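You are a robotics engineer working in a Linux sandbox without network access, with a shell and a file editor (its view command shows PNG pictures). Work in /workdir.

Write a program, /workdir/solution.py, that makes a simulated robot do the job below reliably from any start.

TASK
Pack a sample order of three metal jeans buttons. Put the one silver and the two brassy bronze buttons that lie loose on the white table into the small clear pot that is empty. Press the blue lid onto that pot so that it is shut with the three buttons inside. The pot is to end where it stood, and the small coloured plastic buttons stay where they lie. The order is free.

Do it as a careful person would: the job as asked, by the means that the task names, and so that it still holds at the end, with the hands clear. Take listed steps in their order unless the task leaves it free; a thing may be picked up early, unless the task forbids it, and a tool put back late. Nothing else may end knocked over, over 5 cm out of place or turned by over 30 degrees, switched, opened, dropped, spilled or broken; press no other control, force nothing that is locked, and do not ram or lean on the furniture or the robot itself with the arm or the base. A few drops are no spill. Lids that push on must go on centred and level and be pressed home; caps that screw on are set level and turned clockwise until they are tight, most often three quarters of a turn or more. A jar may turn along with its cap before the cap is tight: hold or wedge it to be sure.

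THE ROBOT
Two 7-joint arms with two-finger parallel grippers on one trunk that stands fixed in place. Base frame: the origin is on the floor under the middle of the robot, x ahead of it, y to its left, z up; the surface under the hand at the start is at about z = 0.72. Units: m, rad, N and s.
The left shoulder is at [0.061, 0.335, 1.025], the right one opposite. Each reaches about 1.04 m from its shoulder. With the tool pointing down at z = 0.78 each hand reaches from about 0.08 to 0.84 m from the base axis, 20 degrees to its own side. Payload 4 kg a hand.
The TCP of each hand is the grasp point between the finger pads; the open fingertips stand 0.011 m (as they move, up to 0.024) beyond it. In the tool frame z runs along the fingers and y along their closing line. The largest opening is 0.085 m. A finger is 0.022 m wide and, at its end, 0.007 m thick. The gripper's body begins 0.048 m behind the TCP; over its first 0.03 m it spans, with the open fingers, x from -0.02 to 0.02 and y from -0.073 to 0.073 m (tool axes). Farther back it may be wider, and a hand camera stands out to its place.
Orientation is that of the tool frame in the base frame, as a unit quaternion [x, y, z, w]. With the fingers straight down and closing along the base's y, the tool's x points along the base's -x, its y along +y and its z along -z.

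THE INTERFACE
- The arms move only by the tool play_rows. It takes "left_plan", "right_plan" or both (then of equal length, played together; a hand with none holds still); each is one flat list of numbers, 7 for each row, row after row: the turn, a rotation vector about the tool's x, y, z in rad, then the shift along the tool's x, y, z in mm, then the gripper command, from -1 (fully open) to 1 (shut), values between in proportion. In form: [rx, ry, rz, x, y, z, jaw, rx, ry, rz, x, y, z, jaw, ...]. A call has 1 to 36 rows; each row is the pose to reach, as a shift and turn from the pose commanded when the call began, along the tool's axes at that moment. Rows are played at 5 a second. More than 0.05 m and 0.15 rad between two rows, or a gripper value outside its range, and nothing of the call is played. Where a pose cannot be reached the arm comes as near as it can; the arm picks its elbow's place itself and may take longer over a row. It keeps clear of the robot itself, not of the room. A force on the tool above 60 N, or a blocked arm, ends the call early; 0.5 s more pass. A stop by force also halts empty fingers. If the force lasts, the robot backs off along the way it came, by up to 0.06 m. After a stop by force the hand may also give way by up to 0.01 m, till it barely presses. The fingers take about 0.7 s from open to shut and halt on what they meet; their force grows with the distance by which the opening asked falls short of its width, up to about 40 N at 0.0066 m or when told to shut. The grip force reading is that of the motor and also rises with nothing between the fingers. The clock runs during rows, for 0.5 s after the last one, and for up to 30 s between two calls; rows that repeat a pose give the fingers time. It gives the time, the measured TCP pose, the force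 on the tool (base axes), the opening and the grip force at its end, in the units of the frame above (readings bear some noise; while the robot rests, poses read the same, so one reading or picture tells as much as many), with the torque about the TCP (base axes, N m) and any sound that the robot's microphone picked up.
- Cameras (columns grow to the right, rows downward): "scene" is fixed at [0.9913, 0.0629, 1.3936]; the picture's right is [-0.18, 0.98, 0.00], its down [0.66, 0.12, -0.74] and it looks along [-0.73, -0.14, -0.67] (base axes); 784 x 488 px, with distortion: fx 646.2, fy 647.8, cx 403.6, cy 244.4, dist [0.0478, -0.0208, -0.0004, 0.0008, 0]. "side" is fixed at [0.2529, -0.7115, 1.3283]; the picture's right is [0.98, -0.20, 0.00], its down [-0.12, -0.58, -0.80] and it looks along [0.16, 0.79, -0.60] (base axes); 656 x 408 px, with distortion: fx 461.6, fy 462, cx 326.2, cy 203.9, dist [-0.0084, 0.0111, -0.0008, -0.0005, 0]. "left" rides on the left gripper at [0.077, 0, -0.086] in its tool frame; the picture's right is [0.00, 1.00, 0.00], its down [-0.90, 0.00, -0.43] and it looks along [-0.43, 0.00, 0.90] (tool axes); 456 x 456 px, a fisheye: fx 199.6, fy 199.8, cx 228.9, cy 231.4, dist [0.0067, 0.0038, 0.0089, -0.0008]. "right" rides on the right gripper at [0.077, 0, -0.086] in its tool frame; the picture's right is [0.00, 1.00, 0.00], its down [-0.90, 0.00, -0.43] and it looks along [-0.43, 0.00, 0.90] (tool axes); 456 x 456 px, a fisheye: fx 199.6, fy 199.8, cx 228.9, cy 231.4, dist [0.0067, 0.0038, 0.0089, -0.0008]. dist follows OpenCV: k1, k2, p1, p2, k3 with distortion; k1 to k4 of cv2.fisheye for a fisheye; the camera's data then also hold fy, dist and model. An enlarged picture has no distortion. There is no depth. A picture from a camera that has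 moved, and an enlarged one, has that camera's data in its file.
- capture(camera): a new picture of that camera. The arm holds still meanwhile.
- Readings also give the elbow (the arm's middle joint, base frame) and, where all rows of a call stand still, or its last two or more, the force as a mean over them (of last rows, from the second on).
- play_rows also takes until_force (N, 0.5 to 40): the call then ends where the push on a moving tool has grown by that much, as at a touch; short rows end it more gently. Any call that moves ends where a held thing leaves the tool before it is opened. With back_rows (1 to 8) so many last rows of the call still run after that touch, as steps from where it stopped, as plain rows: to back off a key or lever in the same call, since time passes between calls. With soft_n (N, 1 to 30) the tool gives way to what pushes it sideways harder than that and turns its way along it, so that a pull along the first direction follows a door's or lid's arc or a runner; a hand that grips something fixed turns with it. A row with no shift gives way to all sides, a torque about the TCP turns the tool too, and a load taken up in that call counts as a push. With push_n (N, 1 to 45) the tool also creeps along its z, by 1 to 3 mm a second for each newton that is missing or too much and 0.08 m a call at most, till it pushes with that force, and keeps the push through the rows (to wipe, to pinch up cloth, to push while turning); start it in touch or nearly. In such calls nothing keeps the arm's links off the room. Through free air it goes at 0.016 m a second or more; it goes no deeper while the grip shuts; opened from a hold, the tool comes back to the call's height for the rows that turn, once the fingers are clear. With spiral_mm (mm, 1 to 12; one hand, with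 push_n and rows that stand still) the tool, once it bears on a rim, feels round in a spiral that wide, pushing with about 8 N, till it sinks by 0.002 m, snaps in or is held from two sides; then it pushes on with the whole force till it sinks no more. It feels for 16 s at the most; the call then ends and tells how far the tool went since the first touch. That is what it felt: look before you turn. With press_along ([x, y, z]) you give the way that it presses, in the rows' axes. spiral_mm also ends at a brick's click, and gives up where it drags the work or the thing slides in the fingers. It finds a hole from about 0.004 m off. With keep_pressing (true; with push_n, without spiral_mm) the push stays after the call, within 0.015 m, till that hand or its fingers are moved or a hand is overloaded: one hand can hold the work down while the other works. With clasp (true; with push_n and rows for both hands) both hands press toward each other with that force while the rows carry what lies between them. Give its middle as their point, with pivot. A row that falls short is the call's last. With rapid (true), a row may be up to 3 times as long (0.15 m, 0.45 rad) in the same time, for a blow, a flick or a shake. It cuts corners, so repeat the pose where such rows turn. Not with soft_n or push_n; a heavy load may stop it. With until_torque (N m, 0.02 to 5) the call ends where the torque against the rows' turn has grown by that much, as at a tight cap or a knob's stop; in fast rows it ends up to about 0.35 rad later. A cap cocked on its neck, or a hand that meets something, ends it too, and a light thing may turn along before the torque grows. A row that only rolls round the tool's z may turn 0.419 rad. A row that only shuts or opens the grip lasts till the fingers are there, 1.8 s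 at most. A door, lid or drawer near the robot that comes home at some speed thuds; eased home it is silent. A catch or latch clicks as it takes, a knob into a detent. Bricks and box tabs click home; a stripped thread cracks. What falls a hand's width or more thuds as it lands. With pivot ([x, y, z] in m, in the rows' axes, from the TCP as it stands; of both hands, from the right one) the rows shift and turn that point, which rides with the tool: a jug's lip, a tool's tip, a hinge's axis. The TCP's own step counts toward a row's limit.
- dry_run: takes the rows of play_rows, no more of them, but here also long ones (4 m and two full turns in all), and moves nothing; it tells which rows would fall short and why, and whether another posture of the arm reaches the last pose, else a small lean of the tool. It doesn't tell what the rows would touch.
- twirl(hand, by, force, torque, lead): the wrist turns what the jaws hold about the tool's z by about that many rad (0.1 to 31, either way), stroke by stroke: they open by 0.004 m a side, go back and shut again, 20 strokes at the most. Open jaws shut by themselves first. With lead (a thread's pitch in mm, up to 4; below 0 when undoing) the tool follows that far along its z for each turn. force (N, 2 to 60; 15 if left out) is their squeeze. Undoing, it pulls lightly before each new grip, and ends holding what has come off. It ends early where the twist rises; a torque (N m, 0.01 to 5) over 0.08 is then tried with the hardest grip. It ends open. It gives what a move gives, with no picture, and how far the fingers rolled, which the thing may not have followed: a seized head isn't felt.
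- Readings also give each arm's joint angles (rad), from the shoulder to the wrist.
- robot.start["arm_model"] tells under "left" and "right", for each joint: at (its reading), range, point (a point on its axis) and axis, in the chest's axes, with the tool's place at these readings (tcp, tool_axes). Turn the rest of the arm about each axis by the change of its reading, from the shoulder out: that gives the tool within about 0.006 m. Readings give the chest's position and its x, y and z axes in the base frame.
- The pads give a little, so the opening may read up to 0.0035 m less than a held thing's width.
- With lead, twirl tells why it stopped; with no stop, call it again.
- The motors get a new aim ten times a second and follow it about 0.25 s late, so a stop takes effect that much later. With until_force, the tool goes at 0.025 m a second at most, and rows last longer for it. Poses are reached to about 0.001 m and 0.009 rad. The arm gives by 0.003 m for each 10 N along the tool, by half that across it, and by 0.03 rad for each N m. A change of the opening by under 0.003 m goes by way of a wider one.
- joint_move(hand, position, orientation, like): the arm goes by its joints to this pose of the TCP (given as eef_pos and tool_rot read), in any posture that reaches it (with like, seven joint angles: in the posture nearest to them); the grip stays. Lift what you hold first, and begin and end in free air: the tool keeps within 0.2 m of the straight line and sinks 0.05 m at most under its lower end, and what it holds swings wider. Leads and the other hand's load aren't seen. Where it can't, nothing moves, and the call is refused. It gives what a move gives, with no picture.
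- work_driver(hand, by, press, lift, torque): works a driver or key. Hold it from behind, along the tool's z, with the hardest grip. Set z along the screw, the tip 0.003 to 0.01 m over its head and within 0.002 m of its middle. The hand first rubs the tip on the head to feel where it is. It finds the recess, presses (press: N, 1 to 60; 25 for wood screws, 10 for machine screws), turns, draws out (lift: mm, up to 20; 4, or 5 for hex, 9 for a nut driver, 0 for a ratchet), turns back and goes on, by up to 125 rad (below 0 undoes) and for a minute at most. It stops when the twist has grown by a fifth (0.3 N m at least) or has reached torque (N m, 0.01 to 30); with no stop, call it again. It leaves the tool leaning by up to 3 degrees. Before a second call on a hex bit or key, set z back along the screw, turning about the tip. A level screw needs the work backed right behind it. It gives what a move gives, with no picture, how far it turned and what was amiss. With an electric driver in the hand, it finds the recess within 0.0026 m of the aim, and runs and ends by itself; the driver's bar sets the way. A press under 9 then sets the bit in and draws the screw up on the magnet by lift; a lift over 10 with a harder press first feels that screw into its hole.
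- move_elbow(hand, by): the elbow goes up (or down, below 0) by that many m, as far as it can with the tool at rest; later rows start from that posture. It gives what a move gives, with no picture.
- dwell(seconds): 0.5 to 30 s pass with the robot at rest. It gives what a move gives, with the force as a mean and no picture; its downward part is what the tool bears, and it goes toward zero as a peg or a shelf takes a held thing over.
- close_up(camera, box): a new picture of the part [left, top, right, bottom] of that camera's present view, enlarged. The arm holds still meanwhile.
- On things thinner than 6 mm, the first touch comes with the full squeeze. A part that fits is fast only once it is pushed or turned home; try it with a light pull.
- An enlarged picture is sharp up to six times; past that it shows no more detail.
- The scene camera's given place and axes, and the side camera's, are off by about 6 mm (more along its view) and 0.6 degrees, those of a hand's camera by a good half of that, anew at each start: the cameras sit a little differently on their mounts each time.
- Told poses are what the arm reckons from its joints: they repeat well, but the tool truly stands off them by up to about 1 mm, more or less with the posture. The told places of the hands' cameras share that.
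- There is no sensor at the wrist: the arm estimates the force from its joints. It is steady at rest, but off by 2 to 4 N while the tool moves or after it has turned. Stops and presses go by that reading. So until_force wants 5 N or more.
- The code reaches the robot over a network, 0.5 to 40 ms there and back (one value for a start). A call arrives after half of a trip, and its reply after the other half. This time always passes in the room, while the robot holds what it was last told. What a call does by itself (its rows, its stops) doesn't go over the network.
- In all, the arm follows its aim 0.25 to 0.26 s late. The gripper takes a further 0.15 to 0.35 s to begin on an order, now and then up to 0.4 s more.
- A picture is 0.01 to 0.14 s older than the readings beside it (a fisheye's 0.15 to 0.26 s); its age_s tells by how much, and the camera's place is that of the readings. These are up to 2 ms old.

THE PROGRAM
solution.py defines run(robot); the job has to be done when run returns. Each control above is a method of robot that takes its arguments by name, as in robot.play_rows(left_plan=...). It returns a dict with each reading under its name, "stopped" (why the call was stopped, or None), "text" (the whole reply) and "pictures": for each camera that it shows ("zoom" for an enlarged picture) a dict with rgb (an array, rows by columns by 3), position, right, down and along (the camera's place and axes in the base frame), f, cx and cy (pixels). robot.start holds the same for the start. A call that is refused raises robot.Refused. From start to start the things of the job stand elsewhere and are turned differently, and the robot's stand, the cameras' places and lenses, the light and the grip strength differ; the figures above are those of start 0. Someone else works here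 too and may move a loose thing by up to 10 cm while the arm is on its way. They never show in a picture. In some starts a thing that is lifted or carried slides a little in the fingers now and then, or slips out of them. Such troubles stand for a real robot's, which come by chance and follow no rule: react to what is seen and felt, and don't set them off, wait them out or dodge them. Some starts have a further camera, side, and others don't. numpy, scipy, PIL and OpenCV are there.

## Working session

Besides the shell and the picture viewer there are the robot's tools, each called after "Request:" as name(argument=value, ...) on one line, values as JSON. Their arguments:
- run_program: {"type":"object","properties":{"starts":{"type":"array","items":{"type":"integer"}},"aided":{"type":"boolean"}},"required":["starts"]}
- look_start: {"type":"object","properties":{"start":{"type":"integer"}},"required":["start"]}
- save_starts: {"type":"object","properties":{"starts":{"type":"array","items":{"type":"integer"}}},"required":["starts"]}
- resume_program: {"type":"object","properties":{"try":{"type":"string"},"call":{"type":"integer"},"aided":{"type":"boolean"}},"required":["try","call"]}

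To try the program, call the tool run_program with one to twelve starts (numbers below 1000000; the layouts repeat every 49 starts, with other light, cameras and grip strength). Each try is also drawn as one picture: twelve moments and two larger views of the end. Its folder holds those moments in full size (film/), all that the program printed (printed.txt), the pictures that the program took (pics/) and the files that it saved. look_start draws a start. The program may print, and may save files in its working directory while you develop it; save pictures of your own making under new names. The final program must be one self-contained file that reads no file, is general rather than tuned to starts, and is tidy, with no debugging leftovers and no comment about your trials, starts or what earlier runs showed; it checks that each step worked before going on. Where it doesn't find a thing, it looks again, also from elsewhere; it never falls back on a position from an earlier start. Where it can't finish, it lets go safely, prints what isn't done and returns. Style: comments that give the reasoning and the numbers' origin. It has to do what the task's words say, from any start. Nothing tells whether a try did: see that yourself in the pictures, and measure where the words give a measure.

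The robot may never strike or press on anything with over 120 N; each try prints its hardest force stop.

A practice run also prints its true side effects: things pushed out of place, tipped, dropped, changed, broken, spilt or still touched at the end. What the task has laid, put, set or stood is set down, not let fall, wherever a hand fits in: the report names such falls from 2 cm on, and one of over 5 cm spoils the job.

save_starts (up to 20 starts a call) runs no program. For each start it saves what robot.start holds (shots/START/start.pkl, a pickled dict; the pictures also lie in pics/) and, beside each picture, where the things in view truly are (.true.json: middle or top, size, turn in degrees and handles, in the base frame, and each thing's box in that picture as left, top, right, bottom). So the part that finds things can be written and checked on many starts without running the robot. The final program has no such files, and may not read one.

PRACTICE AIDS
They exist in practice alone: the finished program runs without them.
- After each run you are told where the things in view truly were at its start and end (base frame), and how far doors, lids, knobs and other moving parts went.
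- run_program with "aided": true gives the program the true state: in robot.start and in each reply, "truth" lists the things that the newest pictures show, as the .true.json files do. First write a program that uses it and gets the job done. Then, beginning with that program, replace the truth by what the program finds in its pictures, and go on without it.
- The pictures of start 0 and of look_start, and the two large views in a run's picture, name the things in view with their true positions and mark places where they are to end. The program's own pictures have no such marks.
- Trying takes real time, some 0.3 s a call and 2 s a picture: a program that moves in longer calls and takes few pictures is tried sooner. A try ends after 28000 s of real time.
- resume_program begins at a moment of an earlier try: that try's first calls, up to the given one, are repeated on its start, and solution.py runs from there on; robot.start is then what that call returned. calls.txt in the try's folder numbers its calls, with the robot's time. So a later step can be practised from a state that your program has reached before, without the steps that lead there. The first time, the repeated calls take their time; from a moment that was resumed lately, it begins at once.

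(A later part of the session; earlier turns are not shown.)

```bash
cd /workdir && sed -n 250,282p src/g_job.py; cat src/b_view.py src/c_fit.py src/d_pot.py
```

```text
        table = arms.feel(hand, raised(pose, corner - 0.0012))
        if table is None or table > 0.003:
            raise Trouble("the fingers did not come down on the table")
        # One that lies on its side is taken by the cap, whose widest part is then 7 mm up.
        self.hang = max(0.002 if seen[0].tipped else SHANK, corner + 0.001)
        self.picked = raised(pose, table + self.hang)
        arms.path(hand, [self.picked])
        arms.grip(hand, 0.0025)
        self.lifted.append(button.kind)
        arms.path(hand, [raised(self.picked, 0.015)], step=0.008)
        log("lifted", table, arms.opening(hand))
        if not self.holds_button(hand):
            raise Trouble("the fingers missed the button")

    def free_spot(self, yaw):
        """A place on the pot's floor, on its middle line: there the opening fingers stay clear of the walls."""
        spots = [np.r_[self.pot.p[:2], POT_FLOOR] + turn(yaw).apply([d, 0.0, 0.0]) for d in np.linspace(0.022, -0.022, 15)]
        return max(spots, key=lambda s: min([apart(s, b.p) for b in self.packed], default=0.0))

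    def deliver(self, hand):
        """Carries the button low, so that it takes no harm if it slips, and sets it down in the pot."""
        arms = self.arms
        for _ in range(3):
            natural = bearing(hand, self.pot.p)
            yaw = natural + quarter(heading(self.pot.R) - natural)
            # Here the camera is right over the pot and the button is beside it, just above the rim.
            station = upright(hand, short_of(Pose(self.pot.p, turn(yaw)), CAMERA[0], ALOFT + self.hang).p, yaw)
            # Within 0.19 m the hand keeps above the rim, in case somebody has moved the pot this way.
            start = arms.aim[hand]
            corner = [start, *(p for p in between(start, station, 0.01) if apart(p.p, self.pot.p) > 0.19)][-1]
            stops = [Pose(np.r_[corner.p[:2], z], corner.R) for z in (start.p[2], station.p[2])]
            arms.path(hand, [*stops, station], step=0.03, hold=2)
            sight = self.spot_pot(hand, self.pot)


# ---------------------------------------------------------------- pictures
def pixels(camera, local):
    """The pixel positions of points given in the camera's axes, by OpenCV's lens models."""
    x, y, z = np.moveaxis(local, -1, 0)
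    if camera.get("model") == "fisheye":
        r = np.hypot(x, y) + 1e-12
        theta = np.arctan2(r, z)
        scale = theta * np.polyval(np.r_[np.asarray(camera["dist"])[::-1], 1.0], theta ** 2) / r
        x, y = x * scale, y * scale
    else:
        z = np.maximum(z, 1e-4)
        x, y = x / z, y / z
        if camera.get("dist") is not None:
            k1, k2, p1, p2, k3 = camera["dist"]
            r2 = np.minimum(x * x + y * y, 1.5)     # the polynomial holds only inside the picture
            k = 1 + r2 * (k1 + r2 * (k2 + r2 * k3))
            x, y = x * k + 2 * p1 * x * y + p2 * (r2 + 2 * x * x), y * k + p1 * (r2 + 2 * y * y) + 2 * p2 * x * y
    return np.stack([camera["cx"] + camera["f"] * x, camera["cy"] + camera.get("fy", camera["f"]) * y], -1)


class View:
    """A picture with its camera. `fix` is the camera's mounting error: a turn and a shift in its own axes."""

    def __init__(self, picture, fix=None):
        self.rgb = np.asarray(picture["rgb"])[:, :, :3].astype(np.float32)
        self.data = picture
        self.fix = np.zeros(6) if fix is None else fix

    def frame(self, fix=None):
        """The camera's true place and axes."""
        fix = self.fix if fix is None else fix
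        axes = np.column_stack([self.data[k] for k in ("right", "down", "along")])
        return self.data["position"] + axes @ fix[3:], axes @ Rot.from_rotvec(fix[:3]).as_matrix()

    def project(self, points, fix=None):
        position, axes = self.frame(fix)
        return pixels(self.data, (np.asarray(points) - position) @ axes)

    def sample(self, uv, image=None):
        """The colours, or the values of an image made from them, at pixel positions; NaN outside the picture."""
        image = self.rgb if image is None else image
        grid = uv.reshape(-1, uv.shape[-2], 2).astype(np.float32)
        values = cv2.remap(image, grid[..., 0], grid[..., 1], cv2.INTER_LINEAR,
                           borderMode=cv2.BORDER_CONSTANT, borderValue=(np.nan,) * 4)
        return values.reshape(uv.shape[:-1] + image.shape[2:])


def viewpoint(hand, target, distance, yaw=0.0, lean=(0.0, 0.0)):
    """A pose whose camera sees the target from that distance, in the part of the picture that the fingers leave free.

    The optical axis is 25 degrees off the tool's z; a ray 13 degrees off it passes well above the fingertips."""
    R = Rot.from_rotvec([*lean, 0.0]) * turn(yaw) * FORWARD
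    ray = np.array([-np.sin(np.radians(13)), 0.0, np.cos(np.radians(13))])
    return leaned(hand, Pose(target - R.apply(CAMERA + distance * ray), R), target)


class Eyes:
    """Takes pictures."""

    def __init__(self, arms):
        self.arms = arms
        self.fix = {h: np.zeros(6) for h in SIDE}

    def view(self, hand, picture):
        # Placed by the tool's reading, so that what the camera finds and where the fingers go err alike.
        tool = self.arms.measured(hand)
        return View({**picture, "position": tool.p + tool.R.apply(CAMERA)}, self.fix[hand])

    def wide(self, hand):
        return self.view(hand, self.arms.robot.capture(camera=hand)["pictures"][hand])

    def fixed(self):
        """New pictures from the cameras in the room."""
        names = [name for name in self.arms.robot.start["pictures"] if name not in SIDE]
        return [View(self.arms.robot.capture(camera=name)["pictures"][name]) for name in names]

    def close(self, hand, centre, radius):
        """An enlarged picture of the level disc of that radius around the centre."""
        lens, tool = self.arms.robot.start["pictures"][hand], self.arms.measured(hand)
        angles = np.linspace(0, 2 * np.pi, 24)
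        ring = centre + radius * np.column_stack([np.cos(angles), np.sin(angles), 0 * angles])
        uv = pixels(lens, (tool.R.inv().apply(ring - tool.p) - CAMERA) @ CAMERA_AXES)
        size = np.array(np.shape(lens["rgb"])[1::-1])
        # The outer eighth of a fisheye's picture would take up most of an undistorted crop.
        low = np.clip(uv.min(0), 0.12 * size, 0.8 * size)
        high = np.clip(uv.max(0), low + 24, 0.88 * size)
        reply = self.arms.robot.close_up(camera=hand, box=[int(v) for v in (*low, *high)])
        return self.view(hand, reply["pictures"]["zoom"])

    def look_from(self, hand, pose, centre, radius):
        # Two rows at rest: the arm follows 0.25 s late, and the picture is up to 0.26 s old.
        self.arms.travel(hand, pose, hold=2)
        return self.close(hand, centre, radius)


# ---------------------------------------------------------------- fitting outlines
def outline(half, radius, spacing=0.002):
    """Points around a level rounded square, and the outward normals there."""
    flat = half - radius
    along = np.linspace(-flat, flat, int(2 * flat / spacing) + 1)
    angles = np.linspace(0, np.pi / 2, int(radius * np.pi / 2 / spacing) + 2)[1:-1]
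    normals = np.concatenate([np.ones(len(along)), np.exp(1j * angles)])
    points = np.concatenate([half + 1j * along, flat * (1 + 1j) + radius * np.exp(1j * angles)])
    around = [np.concatenate([v * 1j ** k for k in range(4)]) for v in (points, normals)]
    return [np.column_stack([v.real, v.imag, np.zeros(len(v))]) for v in around]


def place(pose, points):
    return pose.p + points @ pose.R.as_matrix().T


def across(view, pose, points, normals, offsets, image=None):
    """The picture along each point's normal: an array of points by offsets (by colours)."""
    return view.sample(view.project(place(pose, points[:, None] + normals[:, None] * offsets[:, None])), image)


def marks(view, pose, points, normals, found):
    """Edges found at these offsets from model points, as (points, pixels, normals in the picture, count tried)."""
    good, count = np.isfinite(found), len(found)
    points, normals = points[good], normals[good]
    edge = points + normals * found[good, None]
    uv = view.project(place(pose, edge))
    tangent = view.project(place(pose, edge + 1e-4 * np.cross(EZ, normals))) - uv
    tangent /= np.linalg.norm(tangent, axis=1, keepdims=True)
    # Scaled so that a miss comes out in metres at the thing's distance.
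    scale = np.linalg.norm(pose.p - view.frame()[0]) / view.data["f"]
    return points, uv, tangent[:, ::-1] * [scale, -scale], count


class Unknown:
    """Six numbers (a turn, then a shift) that a fit may change, and how far each is expected to stray."""

    def __init__(self, turns, shifts):
        self.sigma = np.maximum(np.r_[np.broadcast_to(turns, 3), np.broadcast_to(shifts, 3)], 1e-7)
        self.x = np.zeros(6)


def standing():
    """The freedom of a thing that stands level on the table, from a rough sighting."""
    return Unknown([0, 0, 0.3], [0.03, 0.03, 0])


def arm_error():
    """The tool truly stands off its told pose by up to 1 mm, differently in each posture."""
    return Unknown(0.0015, 0.0005)


def moved(pose, x):
    return chain(pose, Pose(x[3:], Rot.from_rotvec(x[:3])))


class Sight:
    """A thing in a picture. `find` picks its edges; it lies at `guess`, moved by `shift`; the camera has `errors`."""

    def __init__(self, view, find, guess, shift, errors=()):
        self.view, self.find, self.guess, self.shift, self.errors = view, find, guess, shift, errors
        self.support = 0.0                  # the share of the outline that lies on an edge, after the fit

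    @property
    def pose(self):
        return moved(self.guess, self.shift.x)

    def corrected(self):
        view = copy.copy(self.view)
        view.fix = view.fix + sum(e.x for e in self.errors)
        return view

    def misses(self, points, uv, normals):
        """How far the model's points are off their edges, and how that changes with the shift and with the errors."""
        view, tiny = self.corrected(), 1e-5
        poses = [(moved(self.guess, self.shift.x + d[:6]), view.fix + d[6:]) for d in np.eye(13, 12, -1) * tiny]
        miss, *nudged = [((view.project(place(pose, points), fix) - uv) * normals).sum(1) for pose, fix in poses]
        return miss, (np.array(nudged) - miss).T / tiny


def fit(sights, reaches):
    """Gauss-Newton on all the unknowns, till the outlines lie on the edges picked within each reach in turn."""
    unknowns = list({id(u): u for s in sights for u in (s.shift, *s.errors)}.values())
    columns = {id(u): slice(6 * k, 6 * k + 6) for k, u in enumerate(unknowns)}
    prior = np.concatenate([u.sigma for u in unknowns]) ** -2.0
    for reach in reaches:
        edges = [s.find(s.corrected(), s.pose, reach) for s in sights]
        for tolerance in np.maximum(reach * np.array([0.6, 0.3, 0.15, 0.15]), 0.00025):
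            matrix, vector = np.diag(prior), -prior * np.concatenate([u.x for u in unknowns])
            for s, (points, uv, normals, count) in zip(sights, edges):
                miss, slopes = s.misses(points, uv, normals)
                jacobian = np.zeros((len(miss), len(prior)))
                jacobian[:, columns[id(s.shift)]] = slopes[:, :6]
                for error in s.errors:
                    jacobian[:, columns[id(error)]] = slopes[:, 6:]
                # An edge point is good to 0.15 mm, but about ten neighbours err together. Outliers fade out.
                weights = (1 + (miss / tolerance) ** 2) ** -2 / 0.0005 ** 2
                matrix += jacobian.T @ (jacobian * weights[:, None])
                vector -= jacobian.T @ (miss * weights)
                s.support = np.sum(abs(miss) < 4 * 0.00015) / count
            for u, step in zip(unknowns, np.linalg.solve(matrix, vector).reshape(-1, 6)):
                u.x += step


# ---------------------------------------------------------------- the lid
LID_HALF, LID_HEIGHT = 0.05, 0.0094
LID_EDGE = outline(LID_HALF, 0.021)
# Its side, as inset and height: upright, with a 3 mm rounding at the top.
LID_PROFILE = np.array([[0, 0], [0, 0.0064], [0.001, 0.0081], [0.003, LID_HEIGHT]])


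def other_hue(red, green, blue):
    """Where a blue is too greenish: blue less green is 0.58 of blue less red on the lid, and 0.5 on the cloth."""
    return ndimage.gaussian_filter(blue - green - 0.54 * (blue - red), 1.5) < 0


def blueness(view):
    """Blue less red, with the table's white taken as neutral: shadows on the table then leave it at zero."""
    red, green, blue = np.moveaxis(view.rgb, -1, 0)
    pale = (abs(blue - red) < 0.2 * green) & (green > 0.6 * np.percentile(green, 90))
    if pale.any():
        red, green = (c * np.median(blue[pale] / c[pale]) for c in (red, green))
    cloth = ndimage.binary_opening(other_hue(red, green, blue) & (blue - red > 10), iterations=3)
    return np.where(cloth, 0, blue - red).astype(np.float32)


def lid_edges(view, pose, reach):
    """The lid's silhouette: the outermost place along each normal where the blue ends."""
    points, normals = LID_EDGE
    eye = pose.R.inv().apply(view.frame()[0] - pose.p)
    # The silhouette is made by that point of the side's profile which the camera sees farthest out.
    out = ((eye - points) * normals).sum(1)
    inset, height = LID_PROFILE[np.argmin((LID_PROFILE[:, 0] + out[:, None]) / (eye[2] - LID_PROFILE[:, 1]), 1)].T
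    points = points - normals * inset[:, None] + EZ * height[:, None]
    offsets = np.linspace(-reach - 0.002, reach, 61)
    blue = across(view, pose, points, normals, offsets, blueness(view))
    # A third of the top's blue, as the side that makes the edge is darker than the top; 12 is above the grain.
    level = np.maximum(np.max(blue, 1, keepdims=True) / 3, 12.0)
    ends = (blue[:, :-1] >= level) & (blue[:, 1:] < level)
    k = np.argmin(np.where(ends, abs(offsets[:-1]), np.inf), 1)
    rows = np.arange(len(k))
    a, b = blue[rows, k], blue[rows, k + 1]
    with np.errstate(all="ignore"):
        found = offsets[k] + (offsets[1] - offsets[0]) * (a - level[:, 0]) / (a - b)
    return marks(view, pose, points, normals, np.where(ends.any(1), found, np.nan))


# ---------------------------------------------------------------- the pot
POT_HALF, POT_CORNER, RIM_WIDTH = 0.047, 0.018, 0.0026
RIM = TABLE + 0.045
POT_FLOOR = TABLE + 0.003
POT_EDGE = outline(0.045, 0.0165)           # the middle of the rim's flat top; a pot's pose is that of its rim


def rim_edges(view, pose, reach):
    """The middle of the rim's flat top: a band, mostly lighter and warmer than the clear wall beside it."""
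    points, normals = POT_EDGE
    step = 0.0001
    count, half = int(reach / step), round(RIM_WIDTH / 2 / step)
    offsets = np.arange(-count - half, count + half + 1) * step
    red, green, blue = np.moveaxis(np.log(across(view, pose, points, normals, offsets) + 8), -1, 0)
    tone = green + 1.5 * (red - green)      # in logs, so that shade changes nothing
    slope = ndimage.gaussian_filter(tone, (0.7, 3), order=(0, 1), mode=("wrap", "nearest")) / step
    slope = np.tanh(slope / 60)             # 6 % in a millimetre: a dark thing's edge counts no more than the rim's
    rise, fall = slope[:, :-2 * half], -slope[:, 2 * half:]
    # Against a brightly lit table the band is the darker one; that counts half.
    score = ndimage.gaussian_filter1d(np.maximum(rise, -rise / 2) + np.maximum(fall, -fall / 2), 2, 0, mode="wrap")
    k = np.argmax(np.nan_to_num(score), 1)
    under_lid = ndimage.binary_dilation((blue - red > 0.5).any(1), iterations=2)
    good = (score[np.arange(len(k)), k] > 0.15) & (k > 0) & (k < 2 * count) & ~under_lid
    return marks(view, pose, points, normals, np.where(good, (k - count) * step, np.nan))


def clearance(pot, points):
    """The least distance of the points from the pot, taken as a solid block."""
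    local = pot.R.inv().apply(points - pot.p)
    beside = np.linalg.norm(np.maximum(abs(local[:, :2]) - (POT_HALF - POT_CORNER), 0), axis=1) - POT_CORNER
    return np.maximum(beside, local[:, 2]).min()


def inside(pot, point):
    """Whether a button there is in the pot. The wall slopes: its foot is 0.011 m inside the rim."""
    return clearance(pot, point[None]) < -0.011


def hand_points(pose, opening=0.0):
    """Points on the outside of the fingers and of their linkage, whose knuckles begin 0.046 m behind the tips."""
    # Half the width, half the span when shut, and the way back from the tips.
    shape = [(0.011, 0.004, 0.0), (0.011, 0.012, 0.012), (0.014, 0.013, 0.036), (0.02, 0.026, 0.046),
             (0.02, 0.031, 0.049), (0.02, 0.047, 0.068), (0.02, 0.064, 0.09)]
    return place(pose, np.array([(a * x, b * (y + opening / 2), TIP - back)
                                 for x, y, back in shape for a in (-1, 0, 1) for b in (-1, 1)]))
```

```bash
cd /workdir && cat src/e_find.py; cat x7.py
```

```text
# ---------------------------------------------------------------- searching the table
Button = namedtuple("Button", "p kind tipped")      # tipped: it lies on its side


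def ground(middle, half, cell, height):
    """A level grid of points around the middle; the first index runs along x."""
    half = np.broadcast_to(half, 2)
    x, y = np.meshgrid(*[m + np.arange(-h, h, cell) for m, h in zip(middle, half)], indexing="ij")
    return np.stack([x, y, np.full_like(x, height)], -1)


def cell_size(grid):
    return grid[1, 0, 0] - grid[0, 0, 0]


def on_table(grid, index):
    """The point of the table under an index into the grid, which need not be whole."""
    return np.r_[grid[0, 0, :2] + np.asarray(index) * cell_size(grid), TABLE]


def from_above(view, grid):
    """The picture laid onto the grid; NaN where it shows nothing, or only at over 60 degrees from the vertical."""
    position, axes = view.frame()
    rays = grid - position
    rays /= np.linalg.norm(rays, axis=-1, keepdims=True)
    image = view.sample(view.project(grid))
    image[(rays[..., 2] > -0.5) | (rays @ axes[:, 2] < 0.5)] = np.nan
    return image


def table_colour(image):
    """The white table's colour in this picture: it is the commonest bright thing."""
    colours = image[np.isfinite(image[..., 0])]
    if len(colours) == 0:
        return np.full(3, 255.0)
    return np.median(colours[colours[:, 1] >= np.percentile(colours[:, 1], 60)], 0)


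def relative(image):
    """Against the table's colour, as logs of ratios: the tone, and the tint (real part red, imaginary part blue).

    So a camera's brightness and colour cast drop out, and -0.2 means a fifth darker than the table."""
    red, green, blue = np.moveaxis(np.log(image + 4) - np.log(table_colour(image) + 4), -1, 0)
    return green, red - green + 1j * (blue - green)


def metal(tints, slack=0.0):
    """Silver mirrors the grey room. Bronze lacks a third of the blue and has a little more red than green."""
    tint = np.median(tints.real) + 1j * np.median(tints.imag)
    if abs(tint) < 0.16 + slack:
        return "silver"
    if tint.imag < -0.2 + slack and -0.05 - slack < tint.real < -0.7 * tint.imag + slack:
        return "bronze"
    return None


def blobs(mask):
    """The indices of each connected patch."""
    labels, _ = ndimage.label(mask)
    return [np.argwhere(labels[box] == k + 1) + [s.start for s in box]
            for k, box in enumerate(ndimage.find_objects(labels))]


def on_ring(image, middle, radius):
    """The image on a circle, which is given in cells; NaN outside the image."""
    angles = np.linspace(0, 2 * np.pi, 24, endpoint=False)
    at = [middle[0] + radius * np.cos(angles), middle[1] + radius * np.sin(angles)]
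    return ndimage.map_coordinates(image, at, order=0, cval=np.nan)


def edge_field(tone, faint):
    """Edges as complex numbers, squared so that light-to-dark and dark-to-light count alike.

    A step of `faint` per cell counts half, and none counts more than 1."""
    slope = np.nan_to_num(ndimage.sobel(tone, 0) + 1j * ndimage.sobel(tone, 1)) / 8
    return slope ** 2 / (abs(slope) ** 2 + faint ** 2)


def match(field, cells, normals):
    """For each place, how well the edges follow an outline that is centred there: 1 at best."""
    reach = abs(cells).max()
    template = np.zeros((2 * reach + 1,) * 2, complex)
    np.add.at(template, tuple(cells.T + reach), normals ** 2 / len(cells))
    return sum(cv2.filter2D(part(field).astype(np.float32), -1, part(template).astype(np.float32),
                            borderType=cv2.BORDER_CONSTANT) for part in (np.real, np.imag))


def spots(tone, cell):
    """Where something under 0.03 m is a fifth darker than the table around it, and that table's tone."""
    tone = np.nan_to_num(tone, nan=-3.0)
    # A median keeps the edges of shadows and of big things. OpenCV wants bytes for one this wide.
    levels = np.clip(tone * 64 + 200, 0, 255).astype(np.uint8)
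    around = (cv2.medianBlur(levels, int(0.04 / cell) | 1) - 200.0) / 64
    return ndimage.binary_closing((tone - around < -0.2) & (around > -0.9), iterations=round(0.003 / cell)), around


def lid_candidates(view, grid):
    """Blue patches of the lid's size and shape, as (weight, pose). The grid is at half the lid's height."""
    image = from_above(view, grid)
    red, green, blue = np.moveaxis(np.nan_to_num(image / table_colour(image)), -1, 0)
    # Even in its highlights the lid has a fifth less red than blue.
    mask = ndimage.binary_opening((red < 0.8 * blue) & (blue > 0.2) & ~other_hue(red, green, blue), iterations=2)
    found = []
    for cells in blobs(ndimage.binary_fill_holes(mask)):
        middle, sides, degrees = cv2.minAreaRect(grid[tuple(cells.T)][:, :2].astype(np.float32))
        area = len(cells) * cell_size(grid) ** 2
        # Rounded corners leave out 4 % of the square; a slanted view adds up to 0.01 m of the lid's side.
        miss = max(abs(np.array(sides) - 0.102)) / 0.02 + abs(area / 0.01 - 1) / 0.3
        if miss < 1.5:
            foot = np.r_[middle, grid[0, 0, 2] - LID_HEIGHT / 2]
            found.append((1.6 - miss, Pose(foot, turn(quarter(np.radians(degrees))))))
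    return found


def pot_candidates(view, grid):
    """Places where faint edges line up to all four sides of a rim, as (weight, pose). The grid is at its height."""
    cell = cell_size(grid)
    tone, tint = relative(from_above(view, grid))
    # A clear pot leaves the table's colour nearly as it is, unlike the lid, the paper or the floor.
    clear = ndimage.binary_erosion((tone > -0.7) & (ndimage.uniform_filter(np.nan_to_num(abs(tint)), 3) < 0.09))
    field = ndimage.gaussian_filter(edge_field(tone, 0.007) * clear, 0.001 / cell)
    angles, rims = np.radians(np.arange(-45, 45, 4)), []        # half a step moves a corner by about one cell
    for angle in angles:
        points, normals = (turn(angle).apply(v) for v in POT_EDGE)
        rims.append((np.rint(points[:, :2] / cell).astype(int), normals[:, 0] + 1j * normals[:, 1]))
    scores = [match(field, *rim) for rim in rims]
    best, which = np.max(scores, 0), np.argmax(scores, 0)
    found = []
    for i, j in np.argwhere((best == ndimage.maximum_filter(best, int(0.015 / cell))) & (best > 0.1)):
        cells, normals = rims[which[i, j]]
        agree = (ndimage.map_coordinates(field, (cells + [i, j]).T, order=0) / normals ** 2).real
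        # The weaker half of its eight stretches: two creases that cross make a corner, but no rim.
        score = np.sort([part.mean() for part in np.array_split(agree, 8)])[:4].mean()
        if score > 0.1:
            found.append((score, Pose(grid[i, j].copy(), turn(angles[which[i, j]]))))
    return found


def button_candidates(view, grid):
    """Small things that lie alone on the table, as (weight, pose); a weight of 1 leaves no doubt."""
    cell = cell_size(grid)
    tone, tint = relative(from_above(view, grid))
    mask, around = spots(tone, cell)
    found = []
    for cells in blobs(mask):
        middle, radius = cv2.minEnclosingCircle(cells.astype(np.float32))
        # From half a button's radius to twice that, since highlights take away and shadows add.
        if not 0.005 < radius * cell < 0.019 or len(cells) < 0.25 * np.pi * radius ** 2:
            continue
        tones, tints = (on_ring(image, middle, radius + 0.005 / cell) for image in (tone, abs(tint)))
        free = np.mean((tones > around[tuple(cells[0])] - 0.25) & (tints < 0.1))
        if free <= 0.55:
            continue
        # Less free table around it: a button at the table's edge, but more often the corner of something big.
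        weight = 1.0 if free > 0.8 else 0.3
        # Plastic is green or magenta, and print is smaller than a button: they go to the end of the queue.
        if metal(tint[tuple(cells.T)], 0.08) is None:
            weight *= 0.1
        if len(cells) * cell ** 2 < 0.00014:
            weight *= 0.4
        found.append((weight, Pose(on_table(grid, middle), turn(0))))
    return found


def vote(candidates, radius):
    """Merges the (weight, pose) candidates of several views; the best supported come first."""
    groups = []
    for weight, pose in sorted(candidates, key=lambda c: -c[0]):
        group = next((g for g in groups if apart(g[1].p, pose.p) < radius), None)
        if group:
            group[0] += weight
        else:
            groups.append([weight, pose])
    return sorted(groups, key=lambda g: -g[0])


def best_near(candidates, point, within):
    """The pose of the weightiest (weight, pose) candidate that lies near the point, or None."""
    near = [c for c in candidates if apart(c[1].p, point) < within]
    return max(near, key=lambda c: c[0])[1] if near else None


def flat_buttons(grid, tone, tint):
    """Those that lie flat show a circle: 17 mm across in bronze, 20 mm in silver.

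    The plastic buttons are 13 and 14 mm across, and the bronze ones in the sorting pots 20 mm."""
    cell = cell_size(grid)
    field = ndimage.gaussian_filter(edge_field(ndimage.gaussian_filter(np.nan_to_num(tone), 0.7), 0.03), 0.5)
    ring = np.exp(2j * np.pi * np.arange(120) / 120)
    radii = np.arange(0.006, 0.0112, 0.0004)
    scores = np.array([match(field, np.rint(np.column_stack([ring.real, ring.imag]) * r / cell).astype(int), ring)
                       for r in radii])
    best, found = scores.max(0), []
    for i, j in np.argwhere((best == ndimage.maximum_filter(best, int(0.016 / cell))) & (best > 0.7)):
        kind = metal(tint[np.linalg.norm(grid - grid[i, j], axis=-1) < 0.006])
        radius = radii[np.argmax(scores[:, i, j])]
        if kind and radius > 0.0076:
            kind = "big bronze" if kind == "bronze" and radius > 0.0094 else kind
            found.append(Button(on_table(grid, (i, j)), kind, False))
    return found


def tipped_buttons(grid, tone, tint, step, known):
    """One that fell may lie on its side. It is then a patch of sharp edges, with the table around it.

    An edge counts from this `step` in tone between cells. The `known` buttons are left out."""
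    cell = cell_size(grid)
    sharp = ndimage.gaussian_gradient_magnitude(np.nan_to_num(tone), 1.0)
    mask = ndimage.binary_fill_holes(ndimage.binary_closing(sharp > step, iterations=4))
    for button in known:
        mask &= np.linalg.norm(grid - button.p, axis=-1) > 0.012
    found = []
    for cells in blobs(ndimage.binary_opening(mask, iterations=5)):
        weights = np.clip(sharp[tuple(cells.T)], 1e-6, 0.2) ** 2
        centre = np.average(cells, 0, weights)
        core = cells[np.argsort(np.linalg.norm(cells - centre, axis=1))[:int(np.pi * (0.005 / cell) ** 2)]]
        kind = metal(tint[tuple(core.T)])
        # As wide as ever one way and 11 mm the other; the rim of a hard shadow adds up to 11 mm.
        short, long = np.sort(cv2.minAreaRect(cells.astype(np.float32))[1]) * cell
        sized = 0.015 < long < 0.031 and short > 0.009
        # A crease has no sharp edges to speak of, and glare no dark parts.
        solid = weights.mean() > 0.05 ** 2 and np.mean(tone[tuple(cells.T)] < -0.2) > 0.2
        if kind and sized and solid and np.mean(on_ring(tone, centre, 0.015 / cell) > -0.6) > 0.7:
            found.append(Button(on_table(grid, centre), kind, True))
    return found


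def buttons_in(view, middle, half):
    """The jeans buttons that a close view shows around a place, the nearest first."""
    grid = ground(middle[:2], half + 0.018, 0.0004, TABLE + 0.002)      # at the height of a cap's edge
    tone, tint = relative(from_above(view, grid))
    found = flat_buttons(grid, tone, tint)
    for step in (0.06, 0.03):               # the first leaves out most shadows, the second still finds pale silver
        found += tipped_buttons(grid, tone, tint, step, found)
    return sorted([b for b in found if abs(b.p - middle)[:2].max() < half], key=lambda b: apart(b.p, middle))


def floor_is_bare(view, pot):
    """Whether nothing dark or coloured, of half a small button's size or more, lies in the pot."""
    cell = 0.001
    grid = ground(pot.p[:2], 0.06, cell, TABLE + 0.004)
    tone, tint = relative(from_above(view, grid))
    floor = abs(pot.R.inv().apply(grid.reshape(-1, 3) - pot.p)[:, :2]).max(1).reshape(tone.shape) < 0.034
    odd = ndimage.binary_opening((spots(tone, cell)[0] | (abs(tint) > 0.3)) & floor, iterations=2)
    return odd.sum() * cell ** 2 < 0.00007


_run = run
def run(robot):
    import os
    start = int(os.getcwd().split("start")[-1])
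    mode = MODES.get(start); log("MODE", mode)
    state = Counter(); jobs = []
    init = Job.__init__
    def keep(self, r): init(self, r); jobs.append(self)
    Job.__init__ = keep
    if mode and (mode == "hookfail" or mode.startswith("drop")):
        Job.missing = lambda self: []
        Job.pack_button = lambda self: setattr(self, "filled", True)
    if mode == "hookfail":
        hk = hooked
        def off(target, a, r, d): return hk(target, a + (0.012 if state["hooks"] in (1, 2, 3) else 0), r, d)
        globals()["hooked"] = off
        hl = Job.hook_lid
        def count(self, t): state["hooks"] += 1; return hl(self, t)
        Job.hook_lid = count
    if mode and mode.startswith("drop"):
        hl = Job.hook_lid
        def drop(self, t):
            state["hooks"] += 1
            if state["hooks"] == 1:
                c = self.clasp; dx, dy = [float(v) / 1000 for v in mode.split("_")[1:]]
                c.carry(short_of(Pose(c.lid.p, c.lid.R), 0.0, ALOFT))
                c.carry(short_of(t, 0.115, ALOFT))
                c.carry(chain(short_of(t, dx, ALOFT), Pose(np.array([0, dy, 0]), turn(0.05))))
                c.set_gap(0.002); self.arms.play({h: [self.arms.aim[h]] * 3 for h in SIDE}); c.set_gap(SQUEEZE)
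                log("DROPPED")
            return hl(self, t)
        Job.hook_lid = drop
    if mode == "wall":
        dl = Job.deliver
        def wall(self, hand):
            state["d"] += 1; n = state["d"]; arms = self.arms
            if n not in (1, 3, 5): return dl(self, hand)
            yaw = quarter(heading(self.pot.R))
            gap, z = {1: (.014, TABLE + self.hang + .001), 3: (.007, ALOFT + self.hang), 5: (.03, ALOFT + self.hang)}[n]
            goal = upright(hand, short_of(Pose(self.pot.p, turn(yaw)), POT_HALF + gap, z).p + turn(yaw).apply([0, .015, 0]), yaw)
            arms.path(hand, [raised(arms.aim[hand], .04), Pose(np.r_[goal.p[:2], ALOFT + .03], goal.R)], step=.03)
            arms.path(hand, [goal], step=.008, hold=1)
            if n != 5: arms.grip(hand, 0.014)
            raise Trouble("INJECTED %d" % n)
        Job.deliver = wall
    if mode == "moved":
        fp, pb, cp = Job.find_pot, Job.pack_button, Job.cover_pot
        def a(self):
            fp(self); self.places[:3] = [p + [dx, dy, 0] for p, (dx, dy) in zip(self.places, [(.07, .07), (0, -.095), (.09, -.02)])]
        def b(self):
            state["p"] += 1
            if state["p"] == 2: self.pot = Pose(self.pot.p + [.06, -.07, 0], self.pot.R)
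            pb(self)
        def c(self):
            state["c"] += 1
            if state["c"] == 1:
                self.lid = Pose(self.lid.p + [-.06, .07, 0], self.lid.R); self.pot = Pose(self.pot.p + [.04, -.05, 0], self.pot.R)
            cp(self)
        Job.find_pot, Job.pack_button, Job.cover_pot = a, b, c
    _run(robot)
    if mode == "pull" and jobs[0].shut:
        job = jobs[0]; grips, target = job.plan_lid(); job.take_lid(grips)
        for n in ("scene", "side"):
            with suppress(Exception): robot.close_up(camera=n, box=[int(v) for v in np.r_[View(robot.start["pictures"][n]).project(job.pot.p) - 70, View(robot.start["pictures"][n]).project(job.pot.p) + 70]])
        job.clasp.carry(raised(job.lid, 0.0005), step=.003); job.release_lid()


MODES = {12: "wall", 1: "moved", 13: "hookfail", 6: "drop_10_5", 20: "drop_40_0", 27: "drop_115_0", 29: "drop_75_0", 21: "pull"}
```

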